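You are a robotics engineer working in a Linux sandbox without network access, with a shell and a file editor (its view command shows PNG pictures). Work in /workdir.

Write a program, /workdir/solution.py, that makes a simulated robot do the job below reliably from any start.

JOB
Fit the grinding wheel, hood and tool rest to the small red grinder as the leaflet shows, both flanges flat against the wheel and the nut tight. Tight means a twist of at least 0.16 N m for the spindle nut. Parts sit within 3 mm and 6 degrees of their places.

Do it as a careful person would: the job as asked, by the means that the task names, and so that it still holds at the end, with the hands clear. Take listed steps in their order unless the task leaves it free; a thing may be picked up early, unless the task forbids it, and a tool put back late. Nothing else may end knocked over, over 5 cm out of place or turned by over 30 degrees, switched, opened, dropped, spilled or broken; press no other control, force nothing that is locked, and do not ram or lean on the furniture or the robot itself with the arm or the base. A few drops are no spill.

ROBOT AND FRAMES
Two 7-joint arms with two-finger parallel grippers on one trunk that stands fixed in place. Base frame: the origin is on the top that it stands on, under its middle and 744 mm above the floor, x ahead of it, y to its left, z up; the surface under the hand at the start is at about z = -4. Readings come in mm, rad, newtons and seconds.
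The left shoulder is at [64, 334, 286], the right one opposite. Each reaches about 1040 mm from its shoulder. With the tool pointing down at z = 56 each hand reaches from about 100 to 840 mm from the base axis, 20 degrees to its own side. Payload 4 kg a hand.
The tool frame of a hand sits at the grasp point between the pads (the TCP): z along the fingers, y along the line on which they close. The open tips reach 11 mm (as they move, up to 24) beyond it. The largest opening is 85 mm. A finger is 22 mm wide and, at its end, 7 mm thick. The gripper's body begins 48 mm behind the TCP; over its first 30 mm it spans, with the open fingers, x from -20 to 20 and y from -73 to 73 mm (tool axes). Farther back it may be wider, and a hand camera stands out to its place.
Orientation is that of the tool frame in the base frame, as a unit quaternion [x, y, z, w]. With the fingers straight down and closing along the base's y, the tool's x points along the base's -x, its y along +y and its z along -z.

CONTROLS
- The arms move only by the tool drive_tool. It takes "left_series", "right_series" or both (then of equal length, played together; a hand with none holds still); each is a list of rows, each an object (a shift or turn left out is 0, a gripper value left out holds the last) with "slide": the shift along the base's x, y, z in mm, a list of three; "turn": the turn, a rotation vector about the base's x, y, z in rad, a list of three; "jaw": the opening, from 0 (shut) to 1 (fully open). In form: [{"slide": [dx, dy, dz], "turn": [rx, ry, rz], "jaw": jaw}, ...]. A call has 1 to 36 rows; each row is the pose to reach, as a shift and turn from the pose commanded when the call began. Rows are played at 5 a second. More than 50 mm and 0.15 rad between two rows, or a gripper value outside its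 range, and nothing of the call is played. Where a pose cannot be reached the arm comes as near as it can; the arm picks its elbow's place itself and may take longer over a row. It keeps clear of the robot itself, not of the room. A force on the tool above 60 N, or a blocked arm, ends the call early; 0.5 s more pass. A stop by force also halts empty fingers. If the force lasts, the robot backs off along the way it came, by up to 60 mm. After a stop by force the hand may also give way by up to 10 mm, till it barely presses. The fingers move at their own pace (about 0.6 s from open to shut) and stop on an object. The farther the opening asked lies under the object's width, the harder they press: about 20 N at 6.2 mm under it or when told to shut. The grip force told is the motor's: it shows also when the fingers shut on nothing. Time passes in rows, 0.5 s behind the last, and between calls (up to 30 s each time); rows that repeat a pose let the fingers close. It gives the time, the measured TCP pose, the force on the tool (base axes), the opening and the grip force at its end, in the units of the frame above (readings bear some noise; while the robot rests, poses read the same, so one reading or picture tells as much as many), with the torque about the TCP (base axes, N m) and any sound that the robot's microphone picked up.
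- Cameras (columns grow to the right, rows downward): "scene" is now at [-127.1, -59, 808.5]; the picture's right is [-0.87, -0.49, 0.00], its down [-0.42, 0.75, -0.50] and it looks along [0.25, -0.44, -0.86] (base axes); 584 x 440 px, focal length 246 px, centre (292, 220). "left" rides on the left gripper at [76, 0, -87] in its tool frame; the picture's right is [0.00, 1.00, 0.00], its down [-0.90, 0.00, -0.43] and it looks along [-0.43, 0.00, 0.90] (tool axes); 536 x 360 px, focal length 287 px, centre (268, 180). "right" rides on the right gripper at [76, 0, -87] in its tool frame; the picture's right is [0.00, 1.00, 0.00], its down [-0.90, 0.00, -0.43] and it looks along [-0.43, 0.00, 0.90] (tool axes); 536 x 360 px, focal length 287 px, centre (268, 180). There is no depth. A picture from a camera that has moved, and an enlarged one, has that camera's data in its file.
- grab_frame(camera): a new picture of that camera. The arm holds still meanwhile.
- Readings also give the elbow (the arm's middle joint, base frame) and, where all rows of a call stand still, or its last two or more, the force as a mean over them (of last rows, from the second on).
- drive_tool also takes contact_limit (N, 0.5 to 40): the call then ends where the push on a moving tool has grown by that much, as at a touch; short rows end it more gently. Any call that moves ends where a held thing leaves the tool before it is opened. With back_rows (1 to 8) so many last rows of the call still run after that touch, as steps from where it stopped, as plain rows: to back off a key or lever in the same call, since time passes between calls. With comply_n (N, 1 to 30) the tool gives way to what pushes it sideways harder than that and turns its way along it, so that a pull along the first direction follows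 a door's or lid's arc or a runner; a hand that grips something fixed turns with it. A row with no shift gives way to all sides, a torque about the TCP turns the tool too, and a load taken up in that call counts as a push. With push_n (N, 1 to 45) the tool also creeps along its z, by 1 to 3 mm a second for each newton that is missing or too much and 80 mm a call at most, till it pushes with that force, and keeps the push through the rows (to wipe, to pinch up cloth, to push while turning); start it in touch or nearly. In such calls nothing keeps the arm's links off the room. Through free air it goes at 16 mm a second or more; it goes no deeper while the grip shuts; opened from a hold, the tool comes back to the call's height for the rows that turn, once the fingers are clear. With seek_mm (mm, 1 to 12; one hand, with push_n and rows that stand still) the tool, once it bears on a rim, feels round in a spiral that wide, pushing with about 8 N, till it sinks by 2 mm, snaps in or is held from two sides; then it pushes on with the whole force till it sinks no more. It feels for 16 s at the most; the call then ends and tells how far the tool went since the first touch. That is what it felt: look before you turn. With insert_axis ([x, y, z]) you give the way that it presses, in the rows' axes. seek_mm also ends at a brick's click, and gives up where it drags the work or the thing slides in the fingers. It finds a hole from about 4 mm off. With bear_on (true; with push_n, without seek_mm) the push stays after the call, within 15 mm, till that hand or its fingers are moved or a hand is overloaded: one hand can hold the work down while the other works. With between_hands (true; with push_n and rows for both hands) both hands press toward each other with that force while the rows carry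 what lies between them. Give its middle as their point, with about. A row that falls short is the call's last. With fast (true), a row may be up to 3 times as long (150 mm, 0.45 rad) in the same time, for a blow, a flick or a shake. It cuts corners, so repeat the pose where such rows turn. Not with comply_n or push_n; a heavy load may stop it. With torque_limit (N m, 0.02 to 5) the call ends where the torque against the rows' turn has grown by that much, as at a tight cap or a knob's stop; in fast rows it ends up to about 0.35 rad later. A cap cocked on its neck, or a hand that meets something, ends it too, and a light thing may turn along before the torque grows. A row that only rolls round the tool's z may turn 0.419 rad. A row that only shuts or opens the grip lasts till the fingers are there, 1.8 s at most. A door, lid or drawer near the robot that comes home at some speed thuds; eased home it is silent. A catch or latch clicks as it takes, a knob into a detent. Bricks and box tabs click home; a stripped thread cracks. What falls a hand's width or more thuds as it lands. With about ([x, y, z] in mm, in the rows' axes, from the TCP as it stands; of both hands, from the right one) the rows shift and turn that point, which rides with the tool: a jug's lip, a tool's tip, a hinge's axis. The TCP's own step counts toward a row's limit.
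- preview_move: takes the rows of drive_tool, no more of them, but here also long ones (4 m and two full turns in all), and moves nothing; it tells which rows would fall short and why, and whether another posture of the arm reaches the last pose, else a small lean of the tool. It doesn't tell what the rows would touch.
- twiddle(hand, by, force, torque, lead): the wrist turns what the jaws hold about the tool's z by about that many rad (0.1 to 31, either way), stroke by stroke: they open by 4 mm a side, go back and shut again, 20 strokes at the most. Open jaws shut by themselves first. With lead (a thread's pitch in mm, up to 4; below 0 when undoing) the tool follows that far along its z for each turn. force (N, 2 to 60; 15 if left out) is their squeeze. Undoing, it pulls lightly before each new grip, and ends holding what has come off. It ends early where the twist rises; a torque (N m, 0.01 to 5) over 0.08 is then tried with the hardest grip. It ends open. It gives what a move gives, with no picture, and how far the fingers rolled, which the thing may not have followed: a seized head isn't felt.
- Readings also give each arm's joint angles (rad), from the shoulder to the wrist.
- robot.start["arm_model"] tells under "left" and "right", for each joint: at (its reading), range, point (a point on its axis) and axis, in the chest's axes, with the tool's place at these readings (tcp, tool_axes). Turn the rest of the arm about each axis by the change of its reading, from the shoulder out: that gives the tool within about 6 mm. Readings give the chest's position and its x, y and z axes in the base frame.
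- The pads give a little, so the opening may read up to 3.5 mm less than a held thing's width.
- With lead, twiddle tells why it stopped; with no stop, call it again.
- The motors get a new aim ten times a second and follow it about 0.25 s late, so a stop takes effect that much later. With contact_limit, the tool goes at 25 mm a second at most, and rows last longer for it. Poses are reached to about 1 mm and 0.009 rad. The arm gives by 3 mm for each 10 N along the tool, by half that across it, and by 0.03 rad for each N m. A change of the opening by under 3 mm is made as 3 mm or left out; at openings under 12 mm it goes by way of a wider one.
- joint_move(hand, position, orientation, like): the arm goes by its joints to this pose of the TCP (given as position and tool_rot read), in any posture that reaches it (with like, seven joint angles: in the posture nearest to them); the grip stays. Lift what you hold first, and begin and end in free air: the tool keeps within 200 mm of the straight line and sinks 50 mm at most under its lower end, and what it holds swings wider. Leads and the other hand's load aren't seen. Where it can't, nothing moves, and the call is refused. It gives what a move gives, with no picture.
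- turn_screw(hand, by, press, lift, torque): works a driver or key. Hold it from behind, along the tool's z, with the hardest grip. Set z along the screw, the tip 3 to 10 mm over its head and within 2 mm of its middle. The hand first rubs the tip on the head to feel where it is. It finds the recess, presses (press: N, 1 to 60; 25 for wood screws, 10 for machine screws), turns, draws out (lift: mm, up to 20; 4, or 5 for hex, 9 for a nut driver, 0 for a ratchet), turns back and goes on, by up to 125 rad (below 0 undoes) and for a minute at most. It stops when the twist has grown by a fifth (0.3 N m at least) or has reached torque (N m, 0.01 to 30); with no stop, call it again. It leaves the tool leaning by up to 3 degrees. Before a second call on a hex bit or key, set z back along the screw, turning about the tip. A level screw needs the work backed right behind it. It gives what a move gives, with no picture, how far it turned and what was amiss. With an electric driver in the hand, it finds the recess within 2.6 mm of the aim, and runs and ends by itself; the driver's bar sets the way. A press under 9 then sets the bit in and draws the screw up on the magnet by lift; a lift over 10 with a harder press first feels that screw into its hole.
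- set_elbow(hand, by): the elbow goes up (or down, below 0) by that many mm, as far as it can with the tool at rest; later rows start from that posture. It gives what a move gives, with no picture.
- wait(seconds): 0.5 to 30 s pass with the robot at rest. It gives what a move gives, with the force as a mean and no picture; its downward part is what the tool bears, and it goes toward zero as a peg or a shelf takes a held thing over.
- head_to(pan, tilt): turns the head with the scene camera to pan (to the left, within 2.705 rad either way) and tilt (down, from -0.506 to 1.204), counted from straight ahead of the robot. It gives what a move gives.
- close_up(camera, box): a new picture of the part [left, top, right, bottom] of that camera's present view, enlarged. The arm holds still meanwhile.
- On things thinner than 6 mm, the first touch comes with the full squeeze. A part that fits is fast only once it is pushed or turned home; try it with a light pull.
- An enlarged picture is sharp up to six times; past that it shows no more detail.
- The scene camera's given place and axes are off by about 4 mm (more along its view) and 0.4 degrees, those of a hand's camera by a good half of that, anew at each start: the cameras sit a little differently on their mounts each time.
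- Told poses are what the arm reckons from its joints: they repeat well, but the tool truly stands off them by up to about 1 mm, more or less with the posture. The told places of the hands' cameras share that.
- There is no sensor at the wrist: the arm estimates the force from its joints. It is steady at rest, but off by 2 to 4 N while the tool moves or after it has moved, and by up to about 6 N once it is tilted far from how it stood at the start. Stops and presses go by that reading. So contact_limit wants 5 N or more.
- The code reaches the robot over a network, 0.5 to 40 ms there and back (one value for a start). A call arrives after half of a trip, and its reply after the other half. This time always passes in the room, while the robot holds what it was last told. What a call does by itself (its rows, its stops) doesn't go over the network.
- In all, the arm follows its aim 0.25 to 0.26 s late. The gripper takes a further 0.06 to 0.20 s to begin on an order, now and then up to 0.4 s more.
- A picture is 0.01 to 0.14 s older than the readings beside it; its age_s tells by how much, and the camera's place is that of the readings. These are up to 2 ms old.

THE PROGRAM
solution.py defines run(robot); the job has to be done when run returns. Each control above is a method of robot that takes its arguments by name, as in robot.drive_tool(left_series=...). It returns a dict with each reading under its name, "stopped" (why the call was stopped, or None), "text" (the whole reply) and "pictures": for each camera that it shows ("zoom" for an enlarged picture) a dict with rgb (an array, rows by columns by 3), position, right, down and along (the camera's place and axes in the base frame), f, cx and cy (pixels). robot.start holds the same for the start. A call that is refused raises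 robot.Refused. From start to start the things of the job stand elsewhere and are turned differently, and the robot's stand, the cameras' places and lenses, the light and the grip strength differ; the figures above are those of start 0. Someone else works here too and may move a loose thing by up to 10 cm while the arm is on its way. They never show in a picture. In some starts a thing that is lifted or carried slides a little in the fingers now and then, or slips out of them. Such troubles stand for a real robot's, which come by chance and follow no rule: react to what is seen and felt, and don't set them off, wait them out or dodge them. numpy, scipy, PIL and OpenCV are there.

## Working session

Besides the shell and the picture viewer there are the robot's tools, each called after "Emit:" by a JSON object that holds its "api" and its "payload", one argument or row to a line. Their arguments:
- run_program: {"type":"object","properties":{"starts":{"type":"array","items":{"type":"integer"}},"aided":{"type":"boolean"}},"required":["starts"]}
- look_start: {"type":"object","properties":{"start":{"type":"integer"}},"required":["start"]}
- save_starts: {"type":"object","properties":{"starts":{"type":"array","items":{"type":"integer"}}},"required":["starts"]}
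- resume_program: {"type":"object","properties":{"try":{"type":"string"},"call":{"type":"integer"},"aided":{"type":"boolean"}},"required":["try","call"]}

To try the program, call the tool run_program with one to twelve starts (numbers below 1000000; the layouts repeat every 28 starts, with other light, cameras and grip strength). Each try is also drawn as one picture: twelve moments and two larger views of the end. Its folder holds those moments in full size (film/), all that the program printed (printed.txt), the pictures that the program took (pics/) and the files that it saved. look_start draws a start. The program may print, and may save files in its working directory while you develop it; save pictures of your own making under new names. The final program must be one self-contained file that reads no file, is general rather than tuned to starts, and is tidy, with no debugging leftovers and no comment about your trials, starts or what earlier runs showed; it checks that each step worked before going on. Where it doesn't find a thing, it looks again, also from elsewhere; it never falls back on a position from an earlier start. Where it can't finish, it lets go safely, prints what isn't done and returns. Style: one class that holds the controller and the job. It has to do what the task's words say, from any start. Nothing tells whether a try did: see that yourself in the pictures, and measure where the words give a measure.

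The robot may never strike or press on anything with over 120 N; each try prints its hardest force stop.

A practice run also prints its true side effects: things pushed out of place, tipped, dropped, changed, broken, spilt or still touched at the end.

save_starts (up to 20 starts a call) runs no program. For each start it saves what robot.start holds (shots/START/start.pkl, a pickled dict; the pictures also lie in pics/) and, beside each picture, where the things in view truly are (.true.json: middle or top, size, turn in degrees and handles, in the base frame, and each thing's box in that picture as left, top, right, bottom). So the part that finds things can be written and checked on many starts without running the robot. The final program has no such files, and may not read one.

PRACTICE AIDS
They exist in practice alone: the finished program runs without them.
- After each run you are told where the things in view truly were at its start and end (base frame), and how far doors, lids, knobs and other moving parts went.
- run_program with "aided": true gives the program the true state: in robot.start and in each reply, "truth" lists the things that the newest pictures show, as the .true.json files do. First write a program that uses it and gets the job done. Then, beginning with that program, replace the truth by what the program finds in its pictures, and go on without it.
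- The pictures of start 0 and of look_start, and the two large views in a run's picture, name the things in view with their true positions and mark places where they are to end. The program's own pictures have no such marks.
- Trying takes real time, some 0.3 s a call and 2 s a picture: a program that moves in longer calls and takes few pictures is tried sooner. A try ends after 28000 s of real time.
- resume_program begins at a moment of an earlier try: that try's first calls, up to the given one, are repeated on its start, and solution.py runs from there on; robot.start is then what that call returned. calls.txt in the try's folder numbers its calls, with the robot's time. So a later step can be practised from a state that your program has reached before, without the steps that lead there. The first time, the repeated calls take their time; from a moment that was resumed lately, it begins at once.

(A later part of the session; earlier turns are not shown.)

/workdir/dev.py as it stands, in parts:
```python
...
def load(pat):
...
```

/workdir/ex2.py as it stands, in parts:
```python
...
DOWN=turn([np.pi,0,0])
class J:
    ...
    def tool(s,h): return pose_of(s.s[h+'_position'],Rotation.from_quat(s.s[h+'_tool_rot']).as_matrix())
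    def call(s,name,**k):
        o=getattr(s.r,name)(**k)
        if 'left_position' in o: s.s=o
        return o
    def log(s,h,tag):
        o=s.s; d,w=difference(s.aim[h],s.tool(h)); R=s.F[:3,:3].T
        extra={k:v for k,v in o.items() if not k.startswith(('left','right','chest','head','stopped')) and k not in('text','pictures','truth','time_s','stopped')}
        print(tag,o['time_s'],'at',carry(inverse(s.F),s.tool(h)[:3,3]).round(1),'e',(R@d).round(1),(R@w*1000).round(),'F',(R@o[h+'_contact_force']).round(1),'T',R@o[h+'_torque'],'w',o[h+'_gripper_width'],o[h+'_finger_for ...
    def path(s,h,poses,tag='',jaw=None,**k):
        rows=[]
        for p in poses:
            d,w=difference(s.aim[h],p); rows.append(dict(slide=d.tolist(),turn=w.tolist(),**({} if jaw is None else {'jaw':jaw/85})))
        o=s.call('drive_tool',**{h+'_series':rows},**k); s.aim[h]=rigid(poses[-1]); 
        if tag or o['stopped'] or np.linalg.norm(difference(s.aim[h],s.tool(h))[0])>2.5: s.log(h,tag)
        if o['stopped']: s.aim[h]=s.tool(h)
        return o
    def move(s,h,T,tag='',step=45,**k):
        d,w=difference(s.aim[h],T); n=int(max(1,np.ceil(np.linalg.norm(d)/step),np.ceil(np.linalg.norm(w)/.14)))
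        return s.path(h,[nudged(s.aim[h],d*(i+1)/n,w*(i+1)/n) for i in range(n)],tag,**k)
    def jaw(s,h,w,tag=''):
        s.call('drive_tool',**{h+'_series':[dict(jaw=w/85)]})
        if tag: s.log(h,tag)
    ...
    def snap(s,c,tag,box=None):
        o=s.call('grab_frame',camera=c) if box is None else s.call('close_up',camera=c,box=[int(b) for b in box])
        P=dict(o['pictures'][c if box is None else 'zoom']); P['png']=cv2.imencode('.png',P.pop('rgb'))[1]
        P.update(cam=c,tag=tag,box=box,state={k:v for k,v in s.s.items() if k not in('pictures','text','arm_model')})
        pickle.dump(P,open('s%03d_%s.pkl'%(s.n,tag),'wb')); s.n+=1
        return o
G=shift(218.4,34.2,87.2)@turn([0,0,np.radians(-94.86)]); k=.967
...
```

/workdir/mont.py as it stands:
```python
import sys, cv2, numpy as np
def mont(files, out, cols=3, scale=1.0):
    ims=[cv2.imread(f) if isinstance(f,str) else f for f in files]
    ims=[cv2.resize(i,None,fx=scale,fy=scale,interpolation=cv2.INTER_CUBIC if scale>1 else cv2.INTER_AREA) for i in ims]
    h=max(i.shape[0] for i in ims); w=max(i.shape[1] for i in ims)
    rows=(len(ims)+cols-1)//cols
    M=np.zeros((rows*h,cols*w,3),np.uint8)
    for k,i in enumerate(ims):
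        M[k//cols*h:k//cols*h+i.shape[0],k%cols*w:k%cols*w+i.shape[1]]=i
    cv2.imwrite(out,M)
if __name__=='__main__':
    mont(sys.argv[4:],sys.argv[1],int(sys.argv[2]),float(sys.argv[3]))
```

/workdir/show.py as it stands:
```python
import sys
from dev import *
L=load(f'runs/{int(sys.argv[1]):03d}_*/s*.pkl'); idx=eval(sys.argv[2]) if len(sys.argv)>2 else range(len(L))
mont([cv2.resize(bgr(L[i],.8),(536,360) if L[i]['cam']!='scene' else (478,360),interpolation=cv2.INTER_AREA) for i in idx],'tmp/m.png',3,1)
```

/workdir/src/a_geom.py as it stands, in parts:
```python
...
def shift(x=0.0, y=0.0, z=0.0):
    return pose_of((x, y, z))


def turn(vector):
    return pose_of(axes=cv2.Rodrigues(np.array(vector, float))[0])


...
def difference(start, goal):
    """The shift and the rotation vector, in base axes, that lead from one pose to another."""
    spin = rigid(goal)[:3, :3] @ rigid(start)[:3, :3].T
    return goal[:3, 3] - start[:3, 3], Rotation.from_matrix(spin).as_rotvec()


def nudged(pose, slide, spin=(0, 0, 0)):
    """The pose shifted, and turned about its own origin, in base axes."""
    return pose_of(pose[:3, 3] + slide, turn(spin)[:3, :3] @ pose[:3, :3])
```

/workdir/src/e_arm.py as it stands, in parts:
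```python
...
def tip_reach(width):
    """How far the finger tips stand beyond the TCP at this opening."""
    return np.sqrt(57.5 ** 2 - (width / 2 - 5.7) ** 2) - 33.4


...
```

View /workdir/tmp/m.png

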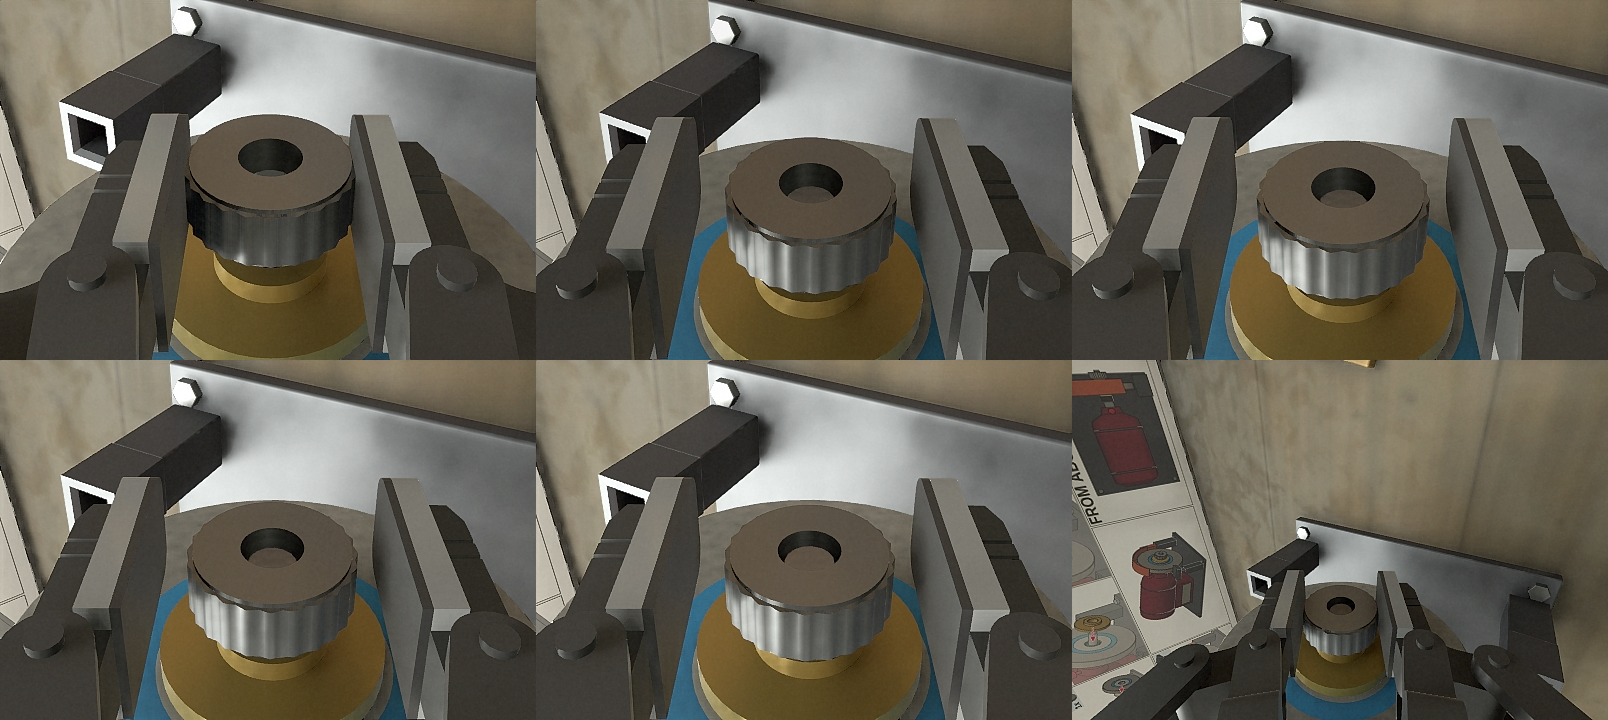

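```bash
cd /workdir && tail -4 runs/013_start8/calls.txt && cat > ex1.py <<'E'
def run(robot):
    j=J(robot); h='right'; G2=G@shift(-.5,.5,.6); j.F=G2
    g=shift(z=1.9)@shift(3)@DOWN@shift(z=8-tip_reach(32.5))
    j.aim[h]=G2@shift(68.7)@turn([.5,0,0])@g
    def tq():
        o=j.s; r=(j.tool(h)[:3,3]-G2[:3,3])/1000
        return G2[:3,0]@(np.array(o[h+'_torque'])+np.cross(r,o[h+'_contact_force']))
    x=60
    j.move(h,G2@shift(x)@turn([.5,0,0])@g,'in')
    for s in range(34):
        j.jaw(h,0)
        o=j.path(h,[G2@shift(x-1)@turn([.5-.125*i,0,0])@g for i in range(1,9)]); a=tq(); e=difference(j.aim[h],j.tool(h))[1]@G2[:3,0]
        ex={k:v for k,v in o.items() if not k.startswith(('left','right','chest','head','text','pictures','truth'))}
        j.jaw(h,42); b=tq()
        j.path(h,[G2@shift(x)@turn([-.5+.125*i,0,0])@g for i in range(1,9)])
        print(s,round(a,2),round(b,2),'dT',round(a-b,2),'lag',round(e*1000),ex)
        if s%3==0:
            j.snap(h,'nut',[148,160,388,320])
    o=j.snap(h,'end'); print(o['truth'])
E
cat src/a_geom.py src/e_arm.py ex2.py ex1.py > solution.py
```

```text
122 196.0 s close_up
123 197.6 s drive_tool
124 198.4 s drive_tool
125 198.4 s grab_frame
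```

Emit:
{"api": "resume_program", "payload": {
  "try": "013_start8",
  "call": 122,
  "aided": true
}}

```text
start 8: the program ran to its end; ended at 431 s after 150 calls; force stops 0; side effects: none; picture: runs/014_start8/film.png
truly, at the start (base frame, mm): spacer collar middle [278.0, -172.0, 12.0], turned -20.0 degrees; wheel flange middle [264.0, -210.0, 24.0], turned 160.0 degrees; reducing bush middle [248.0, -253.0, 10.0], turned -20.0 degrees; grinding wheel middle [199.0, -390.0, 61.0], turned -20.0 degrees; wheel flange middle [231.0, -301.0, 24.0], turned -20.0 degrees; tool rest middle [282.0, 304.0, 30.0], turned 147.0 degrees; wheel hood middle [256.0, 396.0, 61.0], turned -131.0 degrees; spindle nut middle [217.0, -340.0, 17.0], turned -20.0 degrees; leaflet middle [520.0, 21.0, 121.0], turned -87.0 degrees; wheel rack middle [237.0, -285.0, 7.0], turned -110.0 degrees; peg holder middle [267.0, 317.0, 8.0], turned -131.0 degrees
truly, at the end (base frame, mm): grinding wheel middle [216.0, 4.0, 87.0], turned -5.0 degrees; wheel flange middle [215.0, -9.0, 88.0], turned -5.0 degrees; tool rest middle [282.0, 304.0, 30.0], turned 147.0 degrees; wheel hood middle [256.0, 396.0, 61.0], turned -131.0 degrees; spindle nut middle [214.0, -20.0, 88.0], turned -5.0 degrees; wheel rack middle [235.0, -285.0, 7.0], turned -110.0 degrees; leaflet middle [520.0, 21.0, 121.0], turned -87.0 degrees; peg holder middle [267.0, 317.0, 8.0], turned -131.0 degrees; burnt clutch shoe middle [368.0, 531.0, 1.0], turned -88.0 degrees; relined clutch shoe middle [224.0, 542.0, 1.0], turned -99.0 degrees; burnt clutch shoe middle [375.0, 606.0, 1.0], turned -95.0 degrees
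}
21 0.37 0.36 dT 0.01 lag -4 {'stopped': None, 'time_s': 346.9}
22 0.45 0.44 dT 0.0 lag -2 {'stopped': None, 'time_s': 354.1}
23 1.1 0.51 dT 0.59 lag 11 {'stopped': None, 'time_s': 361.3}
24 1.04 0.53 dT 0.51 lag 17 {'stopped': None, 'time_s': 367.7}
25 0.88 0.36 dT 0.51 lag 10 {'stopped': None, 'time_s': 373.9}
26 0.73 0.38 dT 0.35 lag 10 {'stopped': None, 'time_s': 380.5}
27 1.09 0.56 dT 0.54 lag 8 {'stopped': None, 'time_s': 387.4}
28 0.76 0.33 dT 0.43 lag 11 {'stopped': None, 'time_s': 394.4}
29 0.5 0.01 dT 0.49 lag 11 {'stopped': None, 'time_s': 401.0}
30 0.97 0.87 dT 0.09 lag 14 {'stopped': None, 'time_s': 407.8}
31 0.73 0.25 dT 0.48 lag 14 {'stopped': None, 'time_s': 414.2}
32 0.89 0.52 dT 0.37 lag 15 {'stopped': None, 'time_s': 420.8}
33 0.78 0.51 dT 0.27 lag 12 {'stopped': None, 'time_s': 427.5}
[{'name': 'spacer collar', 'centre': [219.0, 28.0, 88.0], 'size': [22.0, 22.0, 13.0], 'yaw': -5.0, 'tilt': 90, 'foot_top_z': [77.0, 99.0]}, {'name': 'grinding wheel', 'centre': [216.0, 4.0, 87.0], 'size': [121.0, 120.0, 15.0], 'yaw': -5.0, 'tilt': 90, 'foot_top_z': [16.0, 159.0]}, {'name': 'wheel flange', 'centre': [215.0, -9.0, 88.0], 'size': [46.0, 46.0, 10.0], 'yaw': -5.0, 'tilt': 90, 'foot_top_z': [61.0, 114.0]}, {'name': 'tool rest', 'centre': [282.0, 304.0, 30.0], 'size': [46.0, 31.0, 57.0], 'yaw': 147.0, 'tilt': 0, 'foot_top_z': [1.0, 58.0]}, {'name': 'wheel hood', 'centre': [256.0, 396.0, 61.0], 'size': [31.0, 126.0, 124.0], 'yaw': -131.0, 'tilt': 3, 'foot_top_z': [-4.0, 126.0]}, {'name': 'spindle nut', 'centre': [214.0, -20.0, 88.0], 'size': [33.0, 32.0, 13.0], 'yaw': -5.0, 'tilt': 90, 'foot_top_z': [69.0, 108.0]}, {'name': 'wheel rack', 'centre': [235.0, -285.0, 7.0], 'size': [290.0, 106.0, 31.0], 'yaw': -110.0, 'tilt': 0, 'foot_top_z': [-8.0, 22.0]}, {'name':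 'leaflet', 'centre': [520.0, 21.0, 121.0], 'size': [409.0, 188.0, 258.0], 'yaw': -87.0, 'tilt': 0, 'foot_top_z': [-8.0, 250.0]}, {'name': 'peg holder', 'centre': [267.0, 317.0, 8.0], 'size': [145.0, 77.0, 33.0], 'yaw': -131.0, 'tilt': 0, 'foot_top_z': [-8.0, 24.0]}, {'name': 'burnt clutch shoe', 'centre': [368.0, 531.0, 1.0], 'size': [34.0, 74.0, 19.0], 'yaw': -88.0, 'tilt': 0, 'foot_top_z': [-8.0, 10.0]}, {'name': 'relined clutch shoe', 'centre': [224.0, 542.0, 1.0], 'size': [37.0, 75.0, 19.0], 'yaw': -99.0, 'tilt': 0, 'foot_top_z': [-8.0, 11.0]}, {'name': 'burnt clutch shoe', 'centre': [375.0, 606.0, 1.0], 'size': [34.0, 74.0, 19.0], 'yaw': -95.0, 'tilt': 0, 'foot_top_z': [-8.0, 10.0]}]
```

```bash
cd /workdir && cat runs/014_start8/printed.txt | cut -c1-1500
```

```text
in 196.7 at [62.6 -8.3 15. ] e [-0.4 -0.1  0.1] [ 4. -4. -2.] F [ 0.6 -0.8  1.1] T [ 0.25  0.55 -0.02] w 42.4 0.0  
0 0.76 0.8 dT -0.05 lag -1 {'stopped': None, 'time_s': 200.3}
1 0.66 0.68 dT -0.02 lag -1 {'stopped': None, 'time_s': 208.1}
2 0.48 0.41 dT 0.07 lag -1 {'stopped': None, 'time_s': 214.5}
3 0.52 0.5 dT 0.02 lag -1 {'stopped': None, 'time_s': 220.8}
4 0.6 0.62 dT -0.02 lag 1 {'stopped': None, 'time_s': 228.0}
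5 0.41 0.45 dT -0.04 lag 3 {'stopped': None, 'time_s': 234.7}
6 0.75 0.68 dT 0.08 lag -3 {'stopped': None, 'time_s': 241.8}
7 0.67 0.69 dT -0.02 lag -5 {'stopped': None, 'time_s': 249.6}
8 0.47 0.53 dT -0.06 lag 4 {'stopped': None, 'time_s': 256.5}
9 0.29 0.27 dT 0.02 lag -2 {'stopped': None, 'time_s': 263.1}
10 0.62 0.66 dT -0.04 lag -3 {'stopped': None, 'time_s': 270.5}
11 0.41 0.51 dT -0.1 lag -1 {'stopped': None, 'time_s': 278.4}
12 0.55 0.51 dT 0.04 lag -2 {'stopped': None, 'time_s': 285.6}
13 0.54 0.44 dT 0.1 lag 2 {'stopped': None, 'time_s': 292.2}
14 0.7 0.63 dT 0.07 lag -5 {'stopped': None, 'time_s': 298.6}
15 0.57 0.5 dT 0.07 lag 2 {'stopped': None, 'time_s': 305.8}
16 0.39 0.29 dT 0.1 lag 1 {'stopped': None, 'time_s': 312.8}
17 0.83 0.47 dT 0.36 lag -1 {'stopped': None, 'time_s': 319.3}
18 0.64 0.64 dT 0.0 lag -5 {'stopped': None, 'time_s': 326.0}
19 0.89 0.78 dT 0.11 lag -2 {'stopped': None, 'time_s': 333.2}
20 0.56 0.46 dT 0.11 lag 1 {'stopped': None, 'time_s': 340.4}
21 0.37 0.36 dT 0.01 lag -4 {'stopped': None, 'time_s': 346.9}
22 0.45 0.44 dT 0.0 lag -2 {'stopped': None, 'time_s': 354.1}
23 1.1 0.51 dT 0.59 lag 11 {'stopped': None, 'time_s': 361.3}
24 1.04 0.53 dT 0.51 lag 17 {'stopped': None, 'time_s': 367.7}
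25 0.88 0.36 dT 0.51 lag 10 {'stopped': None, 'time_s': 373.9}
26 0.73 0.38 dT 0.35 lag 10 {'stopped': None, 'time_s': 380.5}
27 1.09 0.56 dT 0.54 lag 8 {'stopped': None, 'time_s': 387.4}
28 0.76 0.33 dT 0.43 lag 11 {'stopped': None, 'time_s': 394.4}
29 0.5 0.01 dT 0.49 lag 11 {'stopped': None, 'time_s': 401.0}
30 0.97 0.87 dT 0.09 lag 14 {'stopped': None, 'time_s': 407.8}
31 0.73 0.25 dT 0.48 lag 14 {'stopped': None, 'time_s': 414.2}
32 0.89 0.52 dT 0.37 lag 15 {'stopped': None, 'time_s': 420.8}
33 0.78 0.51 dT 0.27 lag 12 {'stopped': None, 'time_s': 427.5}
[{'name': 'spacer collar', 'centre': [219.0, 28.0, 88.0], 'size': [22.0, 22.0, 13.0], 'yaw': -5.0, 'tilt': 90, 'foot_top_z': [77.0, 99.0]}, {'name': 'grinding wheel', 'centre': [216.0, 4.0, 87.0], 'size': [121.0, 120.0, 15.0], 'yaw': -5.0, 'tilt': 90, 'foot_top_z': [16.0, 159.0]}, {'name': 'wheel flange', 'centre': [215.0, -9.0, 88.0], 'size': [46.0, 46.0, 10.0], 'yaw': -5.0, 'tilt': 90, 'foot_top_z': [61.0, 114.0]}, {'name': 'tool rest', 'centre': [282.0, 304.0, 30.0], 'size': [46.0, 31.0, 57.0], 'yaw': 147.0, 'tilt': 0, 'foot_top_z': [1.0, 58.0]}, {'name': 'wheel hood', 'centre': [256.0, 396.0, 61.0], 'size': [31.0, 126.0, 124.0], 'yaw': -131.0, 'tilt': 3, 'foot_top_z': [-4.0, 126.0]}, {'name': 'spindle nut', 'centre': [214.0, -20.0, 88.0], 'size': [33.0, 32.0, 13.0], 'yaw': -5.0, 'tilt': 90, 'foot_top_z': [69.0, 108.0]}, {'name': 'wheel rack', 'centre': [235.0, -285.0, 7.0], 'size': [290.0, 106.0, 31.0], 'yaw': -110.0, 'tilt': 0, 'foot_top_z': [-8.0, 22.0]}, {'name': 'leaflet', 'centre': [520.0, 21.0, 121.0], 'size': [409.0, 188.0, 258.0], 'yaw': -87.0, 'tilt': 0, 'foot_top_z': [-8.0, 250.0]}, {'name': 'peg holder', 'centre': [267.0, 317.0, 8.0], 'size': [145.0, 77.0, 33.0], 'yaw': -131.0, 'tilt': 0, 'foot_top_z':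 [-8.0, 24.0]}, {'name': 'burnt clutch shoe', 'centre': [368.0, 531.0, 1.0], 'size': [34.0, 74.0, 19.0], 'yaw': -88.0, 'tilt': 0, 'foot_top_z': [-8.0, 10.0]}, {'name': 'relined clutch shoe', 'centre': [224.0, 542.0, 1.0], 'size': [37.0, 75.0, 19.0], 'yaw': -99.0, 
```

```bash
cd /workdir && python show.py 14 "[0,6,7,8,9,11]"
```

```text
(no output)
```

View /workdir/tmp/m.png

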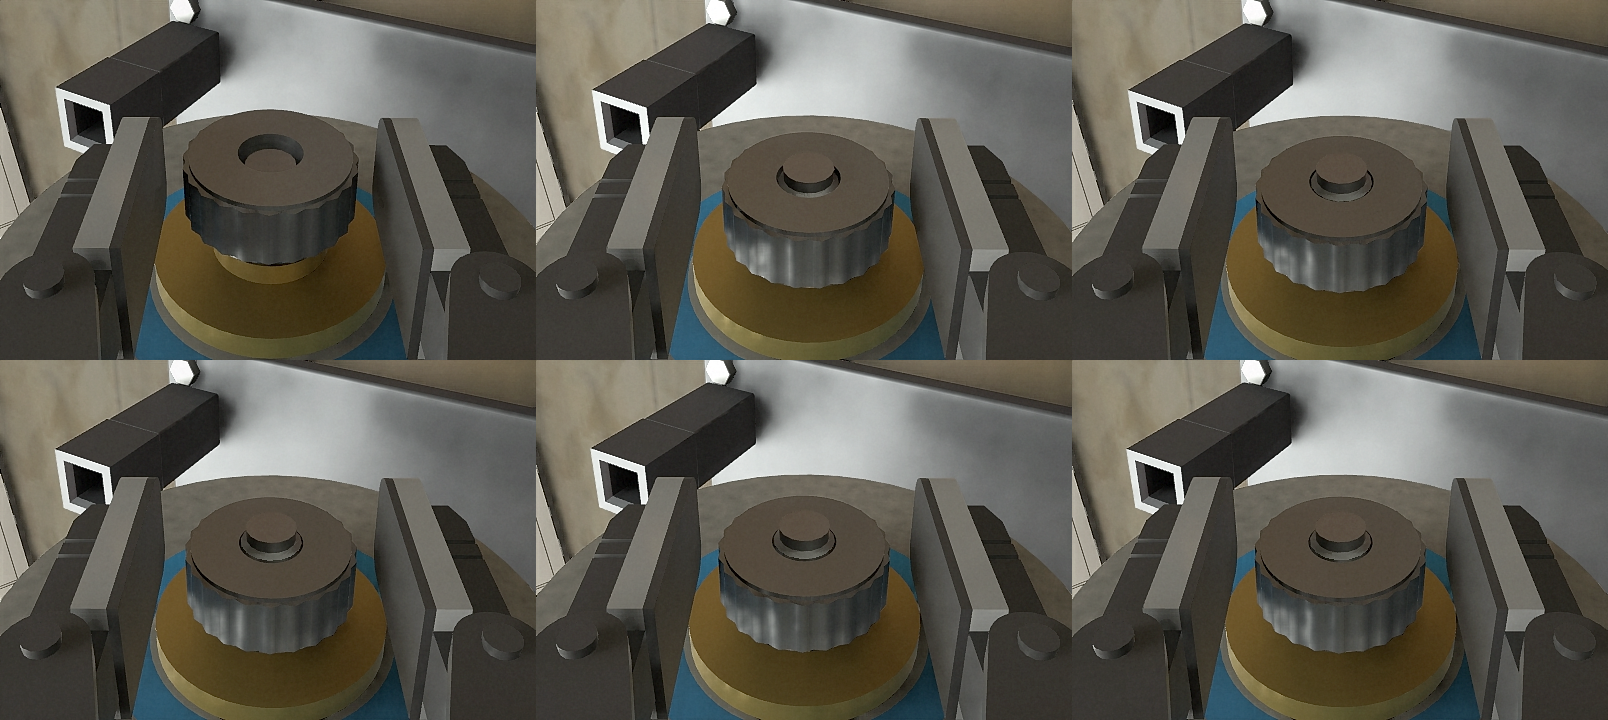

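```bash
cd /workdir && cat > ex1.py <<'E'
def run(robot):
    j=J(robot); h='right'; G2=G@shift(-.5,.5,.6); j.F=G2
    g=shift(3)@DOWN@shift(z=8-tip_reach(32.5))
    j.aim[h]=G@shift(80)@g
    g=shift(z=1.9)@g
    def tq():
        o=j.s; r=(j.tool(h)[:3,3]-G2[:3,3])/1000
        return round(float(G2[:3,0]@(np.array(o[h+'_torque'])+np.cross(r,o[h+'_contact_force']))),2)
    def tr(): return [(t['name'][-4:],t['centre'][1],t['foot_top_z']) for t in j.s['truth'] if t['name'] in('spindle nut','grinding wheel','wheel flange')]
    j.snap(h,'a')
    j.move(h,G2@shift(80)@turn([.6,0,0])@g,'pre')
    for x in (64,61,58,66,60):
        j.move(h,G2@shift(x)@turn([.6,0,0])@g,'nut on',step=1.5); print(tr())
    x=60
    for s in range(30):
        j.jaw(h,0); c=tq(); e0=difference(j.aim[h],j.tool(h))[1]@G2[:3,0]
        o=j.path(h,[G2@shift(x-.33*i/9)@turn([.6-1.2*i/9,0,0])@g for i in range(1,10)]); a=tq(); e=difference(j.aim[h],j.tool(h))[1]@G2[:3,0]
        x=max(56,x-.33)
        ex=[l for l in o['text'].split('\n') if not l.startswith(('left','right','chest','head','time'))]
        if s<2:
            j.log(h,'turned'); T=j.aim[h]; j.move(h,nudged(T,G2[:3,0]*6),'pull'); j.move(h,T)
        j.jaw(h,42); b=tq(); e2=difference(j.aim[h],j.tool(h))[1]@G2[:3,0]
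        print(s,c,a,b,'dT',round(a-b,2),'lag',round(e0*1000),round(e*1000),round(e2*1000),ex,tr())
        j.path(h,[G2@shift(x)@turn([-.6+1.2*i/9,0,0])@g for i in range(1,10)])
    o=j.snap(h,'end')
E
cat src/a_geom.py src/e_arm.py ex2.py ex1.py > solution.py
```

```text
(no output)
```

Emit:
{"api": "resume_program", "payload": {
  "try": "012_start8",
  "call": 84,
  "aided": true
}}

```text
start 8: the program ran to its end; ended at 362 s after 132 calls; force stops 0; side effects: none; picture: runs/015_start8/film.png
truly, at the start (base frame, mm): spacer collar middle [278.0, -172.0, 12.0], turned -20.0 degrees; wheel flange middle [264.0, -210.0, 24.0], turned 160.0 degrees; reducing bush middle [248.0, -253.0, 10.0], turned -20.0 degrees; grinding wheel middle [199.0, -390.0, 61.0], turned -20.0 degrees; wheel flange middle [231.0, -301.0, 24.0], turned -20.0 degrees; tool rest middle [282.0, 304.0, 30.0], turned 147.0 degrees; wheel hood middle [256.0, 396.0, 61.0], turned -131.0 degrees; spindle nut middle [217.0, -340.0, 17.0], turned -20.0 degrees; leaflet middle [520.0, 21.0, 121.0], turned -87.0 degrees; wheel rack middle [237.0, -285.0, 7.0], turned -110.0 degrees; peg holder middle [267.0, 317.0, 8.0], turned -131.0 degrees
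truly, at the end (base frame, mm): grinding wheel middle [216.0, 4.0, 87.0], turned -5.0 degrees; wheel flange middle [215.0, -9.0, 88.0], turned -5.0 degrees; tool rest middle [282.0, 304.0, 30.0], turned 147.0 degrees; wheel hood middle [256.0, 396.0, 61.0], turned -131.0 degrees; spindle nut middle [214.0, -20.0, 88.0], turned -5.0 degrees; wheel rack middle [235.0, -285.0, 7.0], turned -110.0 degrees; leaflet middle [520.0, 21.0, 121.0], turned -87.0 degrees; peg holder middle [267.0, 317.0, 8.0], turned -131.0 degrees; burnt clutch shoe middle [368.0, 531.0, 1.0], turned -88.0 degrees; relined clutch shoe middle [224.0, 542.0, 1.0], turned -99.0 degrees; burnt clutch shoe middle [375.0, 606.0, 1.0], turned -95.0 degrees
[] [('heel', 4.0, [16.0, 159.0]), ('ange', -10.0, [60.0, 116.0]), (' nut', -24.0, [66.0, 111.0])]
13 0.04 0.89 1.07 dT -0.18 lag 8 1 1 [] [('heel', 4.0, [16.0, 159.0]), ('ange', -10.0, [60.0, 116.0]), (' nut', -24.0, [69.0, 108.0])]
14 0.12 0.54 0.61 dT -0.07 lag 4 5 5 [] [('heel', 4.0, [16.0, 159.0]), ('ange', -10.0, [60.0, 116.0]), (' nut', -23.0, [70.0, 107.0])]
15 0.14 0.94 0.97 dT -0.03 lag 4 -2 6 [] [('heel', 4.0, [16.0, 159.0]), ('ange', -10.0, [60.0, 116.0]), (' nut', -23.0, [66.0, 110.0])]
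16 0.11 0.64 0.53 dT 0.11 lag 5 3 3 [] [('heel', 4.0, [16.0, 159.0]), ('ange', -10.0, [60.0, 116.0]), (' nut', -23.0, [65.0, 111.0])]
17 -0.05 0.56 0.66 dT -0.1 lag 6 2 2 [] [('heel', 4.0, [16.0, 159.0]), ('ange', -10.0, [60.0, 116.0]), (' nut', -22.0, [68.0, 109.0])]
18 0.3 0.86 0.83 dT 0.03 lag 4 1 1 [] [('heel', 4.0, [16.0, 159.0]), ('ange', -10.0, [60.0, 116.0]), (' nut', -22.0, [72.0, 105.0])]
19 0.04 0.83 0.84 dT -0.01 lag 8 2 2 [] [('heel', 4.0, [16.0, 159.0]), ('ange', -10.0, [60.0, 116.0]), (' nut', -22.0, [67.0, 109.0])]
20 0.03 0.65 0.67 dT -0.02 lag 6 3 3 [] [('heel', 4.0, [16.0, 159.0]), ('ange', -10.0, [60.0, 116.0]), (' nut', -21.0, [65.0, 111.0])]
21 0.35 0.84 0.58 dT 0.26 lag 2 2 2 [] [('heel', 4.0, [16.0, 159.0]), ('ange', -10.0, [61.0, 115.0]), (' nut', -21.0, [67.0, 110.0])]
22 -0.03 0.42 0.39 dT 0.03 lag 9 -3 -3 [] [('heel', 4.0, [16.0, 159.0]), ('ange', -10.0, [61.0, 114.0]), (' nut', -21.0, [70.0, 106.0])]
23 -0.16 0.67 0.64 dT 0.03 lag 2 3 2 [] [('heel', 4.0, [16.0, 159.0]), ('ange', -9.0, [61.0, 114.0]), (' nut', -20.0, [68.0, 108.0])]
24 -0.13 0.57 0.5 dT 0.07 lag 4 3 5 [] [('heel', 4.0, [16.0, 159.0]), ('ange', -9.0, [61.0, 114.0]), (' nut', -20.0, [65.0, 111.0])]
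25 -0.07 0.65 0.49 dT 0.16 lag 4 4 1 [] [('heel', 4.0, [16.0, 159.0]), ('ange', -9.0, [61.0, 114.0]), (' nut', -20.0, [66.0, 111.0])]
26 -0.11 0.84 0.59 dT 0.25 lag 4 7 2 [] [('heel', 4.0, [16.0, 159.0]), ('ange', -9.0, [61.0, 114.0]), (' nut', -20.0, [66.0, 111.0])]
27 -0.54 0.73 0.42 dT 0.31 lag 4 16 5 [] [('heel', 4.0, [16.0, 159.0]), ('ange', -9.0, [61.0, 114.0]), (' nut', -20.0, [66.0, 111.0])]
 351.4 at [58.7 13.9 21.2] e [0.  4.3 7.1] [12. 11. -1.] F [ 7.8  2.1 14.5] T [ 0.72  0.34 -0.13] w 32.0 35.5  
28 -0.03 0.88 0.61 dT 0.27 lag 4 12 11 [] [('heel', 4.0, [16.0, 159.0]), ('ange', -9.0, [61.0, 114.0]), (' nut', -20.0, [66.0, 111.0])]
29 -0.1 0.92 0.79 dT 0.13 lag 2 12 13 [] [('heel', 4.0, [16.0, 159.0]), ('ange', -9.0, [61.0, 114.0]), (' nut', -20.0, [66.0, 111.0])]
```

```bash
cd /workdir && head -32 runs/015_start8/printed.txt | cut -c1-250
```

```text
pre 137.7 at [82.3 -9.2 14.6] e [-0.7  0.4  0.5] [9. 2. 2.] F [ 0.5 -0.8  0.8] T [ 0.05  0.44 -0.07] w 32.0 36.0  
nut on 140.4 at [ 66.  -10.   15.2] e [-1.  -0.4  1.1] [7. 2. 2.] F [ 1.5 -3.5  1.9] T [-0.2   0.35  0.17] w 32.0 35.5  
[('heel', 4.0, [16.0, 159.0]), ('ange', -10.0, [60.0, 116.0]), (' nut', -28.0, [65.0, 111.0])]
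nut on 141.3 at [ 65.9 -10.   15.2] e [ 1.9 -0.4  1.1] [ 5. -2. -0.] F [ 7.  -3.1  3.7] T [-0.19  0.39  0.22] w 32.0 35.6  
[('heel', 4.0, [16.0, 159.0]), ('ange', -10.0, [60.0, 116.0]), (' nut', -28.0, [65.0, 111.0])]
nut on 142.7 at [ 65.7 -10.   15.2] e [ 4.7 -0.4  1.1] [ 5. -6. -5.] F [11.  -4.2  5.6] T [-0.2   0.31  0.13] w 32.0 35.7  
[('heel', 4.0, [16.0, 159.0]), ('ange', -10.0, [60.0, 116.0]), (' nut', -28.0, [65.0, 111.0])]
nut on 144.5 at [68.1 -9.5 14.7] e [-0.9  0.1  0.6] [6. 2. 4.] F [ 1.  -0.4  0.8] T [-0.12  0.5   0.23] w 32.0 35.8  
[('heel', 4.0, [16.0, 159.0]), ('ange', -10.0, [60.0, 116.0]), (' nut', -30.0, [65.0, 111.0])]
nut on 146.0 at [66.1 -9.7 14.6] e [ 3.1 -0.1  0.5] [ 4. -6. -1.] F [ 8.7 -2.2 -0.5] T [0.24 0.49 0.11] w 32.0 36.2  
[('heel', 4.0, [16.0, 159.0]), ('ange', -10.0, [60.0, 116.0]), (' nut', -28.0, [65.0, 111.0])]
 149.1 at [65.6 10.1 15. ] e [3.  0.4 0.9] [-0. -6.  7.] F [ 7.9 -1.4  3.7] T [ 0.46 -0.01  0.44] w 32.0 35.2  
turned 149.1 at [65.6 10.1 15. ] e [3.  0.4 0.9] [-0. -6.  7.] F [ 7.9 -1.4  3.7] T [ 0.46 -0.01  0.44] w 32.0 35.2  
pull 149.8 at [65.8 10.  14.9] e [-2.8  0.4  0.8] [ 4.  2. -0.] F [-4.7 -2.6  2.8] T [ 0.41 -0.01  0.23] w 32.0 36.2  
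 150.5 at [65.7 10.1 14.9] e [3.1 0.5 0.8] [ 1. -0.  2.] F [ 8.5 -1.9  4.8] T [0.42 0.12 0.3 ] w 32.0 36.0  
0 0.26 0.52 0.46 dT 0.06 lag 4 0 1 [] [('heel', 4.0, [16.0, 159.0]), ('ange', -10.0, [60.0, 116.0]), (' nut', -28.0, [68.0, 109.0])]
turned 158.1 at [61.4  9.7 15. ] e [-1.   0.1  0.9] [4. 0. 3.] F [-0.  -2.1  1.3] T [0.66 0.35 0.23] w 32.8 35.8  
pull 158.9 at [61.6  9.6 15. ] e [-6.8 -0.   0.9] [ 7.  8. -0.] F [-13.4  -2.6  -0.9] T [0.54 0.32 0.11] w 32.8 35.7  
1 0.01 0.71 0.54 dT 0.17 lag 2 4 5 [] [('heel', 4.0, [16.0, 159.0]), ('ange', -10.0, [60.0, 116.0]), (' nut', -28.0, [71.0, 105.0])]
2 0.22 0.27 0.26 dT 0.01 lag 8 7 5 [] [('heel', 4.0, [16.0, 159.0]), ('ange', -10.0, [60.0, 116.0]), (' nut', -27.0, [67.0, 109.0])]
3 0.17 0.62 0.66 dT -0.04 lag 4 7 7 [] [('heel', 4.0, [16.0, 159.0]), ('ange', -10.0, [60.0, 116.0]), (' nut', -27.0, [65.0, 111.0])]
4 -0.14 0.81 0.79 dT 0.02 lag 7 2 2 [] [('heel', 4.0, [16.0, 159.0]), ('ange', -10.0, [60.0, 116.0]), (' nut', -27.0, [67.0, 110.0])]
5 -0.01 0.39 0.4 dT -0.01 lag 4 4 4 [] [('heel', 4.0, [16.0, 159.0]), ('ange', -10.0, [60.0, 116.0]), (' nut', -26.0, [72.0, 105.0])]
6 0.2 0.45 0.37 dT 0.08 lag 4 5 5 [] [('heel', 4.0, [16.0, 159.0]), ('ange', -10.0, [60.0, 116.0]), (' nut', -26.0, [68.0, 109.0])]
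7 0.19 0.74 0.7 dT 0.04 lag 1 5 3 [] [('heel', 4.0, [16.0, 159.0]), ('ange', -10.0, [60.0, 116.0]), (' nut', -26.0, [65.0, 111.0])]
8 0.17 0.16 0.35 dT -0.19 lag 8 2 2 [] [('heel', 4.0, [16.0, 159.0]), ('ange', -10.0, [60.0, 116.0]), (' nut', -25.0, [66.0, 110.0])]
9 0.2 0.7 0.68 dT 0.02 lag 6 2 2 [] [('heel', 4.0, [16.0, 159.0]), ('ange', -10.0, [60.0, 116.0]), (' nut', -25.0, [70.0, 106.0])]
10 -0.06 0.67 0.6 dT 0.07 lag 6 -2 -2 [] [('heel', 4.0, [16.0, 159.0]), ('ange', -10.0, [60.0, 116.0]), (' nut', -25.0, [69.0, 108.0])]
11 -0.14 0.76 0.73 dT 0.03 lag 4 -1 -1 [] [('heel', 4.0, [16.0, 159.0]), ('ange', -10.0, [60.0, 116.0]), (' nut', -24.0, [66.0, 111.0])]
12 -0.14 0.54 0.4 dT 0.14 lag 5 3 3 [] [('heel', 4.0, [16.0, 159.0]), ('ange', -10.0, [60.0, 116.0]), (' nut', -24.0, [66.0, 111.0])]
13 0.04 0.89 1.07 dT -0.18 lag 8 1 1 [] [('heel', 4.0, [16.0, 159.0]), ('ange', -10.0, [60.0, 116.0]), (' nut', -24.0, [69.0, 108.0])]
14 0.12 0.54 0.61 dT -0.07 lag 4 5 5 [] [('heel', 4.0, [16.0, 159.0]), ('ange', -10.0, [60.0, 116.0]), (' nut', -23.0, [70.0, 107.0])]
```

```bash
cd /workdir
cat > lay.py <<'E'
import json,pickle,numpy as np,cv2
from mont import mont
def things(s):
    T={}
    for c in ['scene','left','right']:
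        for t in json.load(open(f'shots/{s}/pics/000_{c}.true.json'))['things']: T[(t['name'],tuple(t['centre']))]=t
    return list(T.values())
if __name__=='__main__':
  ims=[]
  for s in range(28):
    st=pickle.load(open(f'shots/{s}/start.pkl','rb')); im=np.full((200,300,3),255,np.uint8)
    px=lambda p:(int(130-p[1]/7.5),int(165-p[0]/7.5))
    for t in things(s):
        a=np.radians(t['yaw']); R=np.array([[np.cos(a),-np.sin(a)],[np.sin(a),np.cos(a)]])
        c=[px(np.array(t['centre'][:2])+R@(np.array(t['size'][:2])*q/2)) for q in np.array([(1,1),(1,-1),(-1,-1),(-1,1)])]
        col={'leaflet':(150,150,150),'wheel rack':(0,150,200),'grinding wheel':(255,0,0),'wheel hood':(0,0,255),'tool rest':(0,0,0),'peg holder':(0,160,0)}.get(t['name'],(200,0,200) if 'clutch' in t['name'] else None)
        if col: cv2.polylines(im,[np.array(c)],True,col,1,cv2.LINE_AA)
    for h,y in(('left',330),('right',-330)):
        cv2.polylines(im,[np.array([px((60,y)),px(st[h+'_elbow']),px(st[h+'_position'])])],False,(200,120,60),2,cv2.LINE_AA); cv2.circle(im,px((60,y)),6,(0,0,0))
    P=st['pictures']['scene']; a=np.array(P['position'])-np.array(P['along'])*P['position'][2]/P['along'][2]
    cv2.drawMarker(im,px(a),(0,0,255),0,8); cv2.circle(im,px((0,0)),10,(0,0,0)); cv2.putText(im,str(s),(4,16),0,.6,(0,0,0)); cv2.rectangle(im,(0,0),(299,199),(0,0,0))
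    ims.append(im)
  mont(ims,'tmp/m.png',6)
E
python lay.py
```

```text
(no output)
```

View /workdir/tmp/m.png

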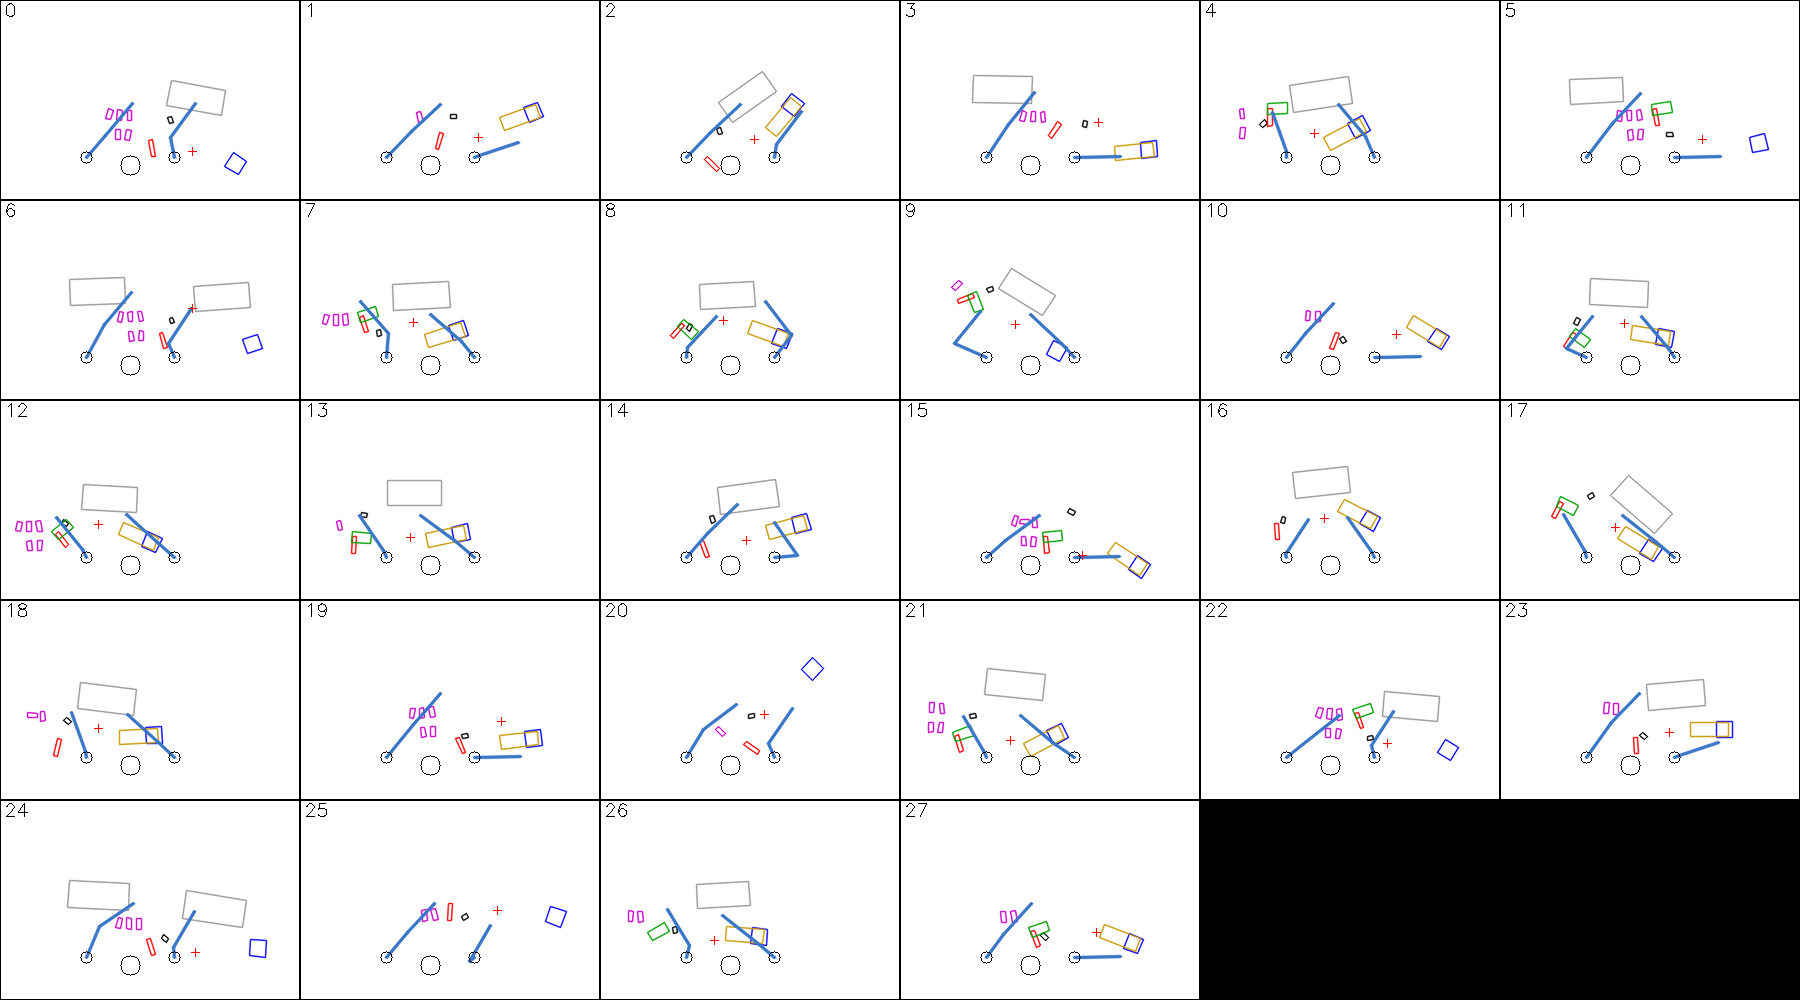

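```bash
cd /workdir && cat > ex1.py <<'E'
def run(robot):
    j=J(robot)
    pan=robot.start['head pan, tilt'][0]
    for p,t in ((-.45,.2),(.7,.7),(0,.7),(-.8,.7)):
        j.call('head_to',pan=p,tilt=t); j.snap('scene','room')
    if abs(pan+1.061)<.002:
      h='right'
      for r,z,yaw,lean in [(300,20,0,0),(250,20,0,0),(230,20,0,0),(200,20,0,.2),(150,20,0,.4),(120,20,0,.5),(100,20,0,.6),(250,20,3.1,0),(250,20,2.7,0),(200,20,2.7,.2),(150,20,2.7,.4),(150,20,1.57,.4),(110,20,1.57,.55),(200,150,0,0),(160,200,0,0),(130,250,0,0),(200,150,2.7,0),(160,250,2.7,0),(150,400,0,0),(100,450,0,0),(200,500,0,0),(300,530,0,0),(750,20,0,0)]:
        T=shift(60+r,-330,z)@turn([0,lean,0])@turn([0,0,yaw])@DOWN
        rows=[]
        for p in (shift(460,-330,300)@turn([0,0,2])@DOWN,shift(460,-330,z)@turn([0,0,yaw])@DOWN,T):
            d,w=difference(j.aim[h],p); rows.append(dict(slide=d.tolist(),turn=w.tolist()))
        o=robot.preview_move(right_series=rows); print(r,z,yaw,lean,{k:v for k,v in o.items() if k not in('pictures','text','stopped')} if r==230 else '',o['text'][:420].replace('\n','|'))
E
cat src/a_geom.py src/e_arm.py ex2.py ex1.py > solution.py
```

```text
(no output)
```

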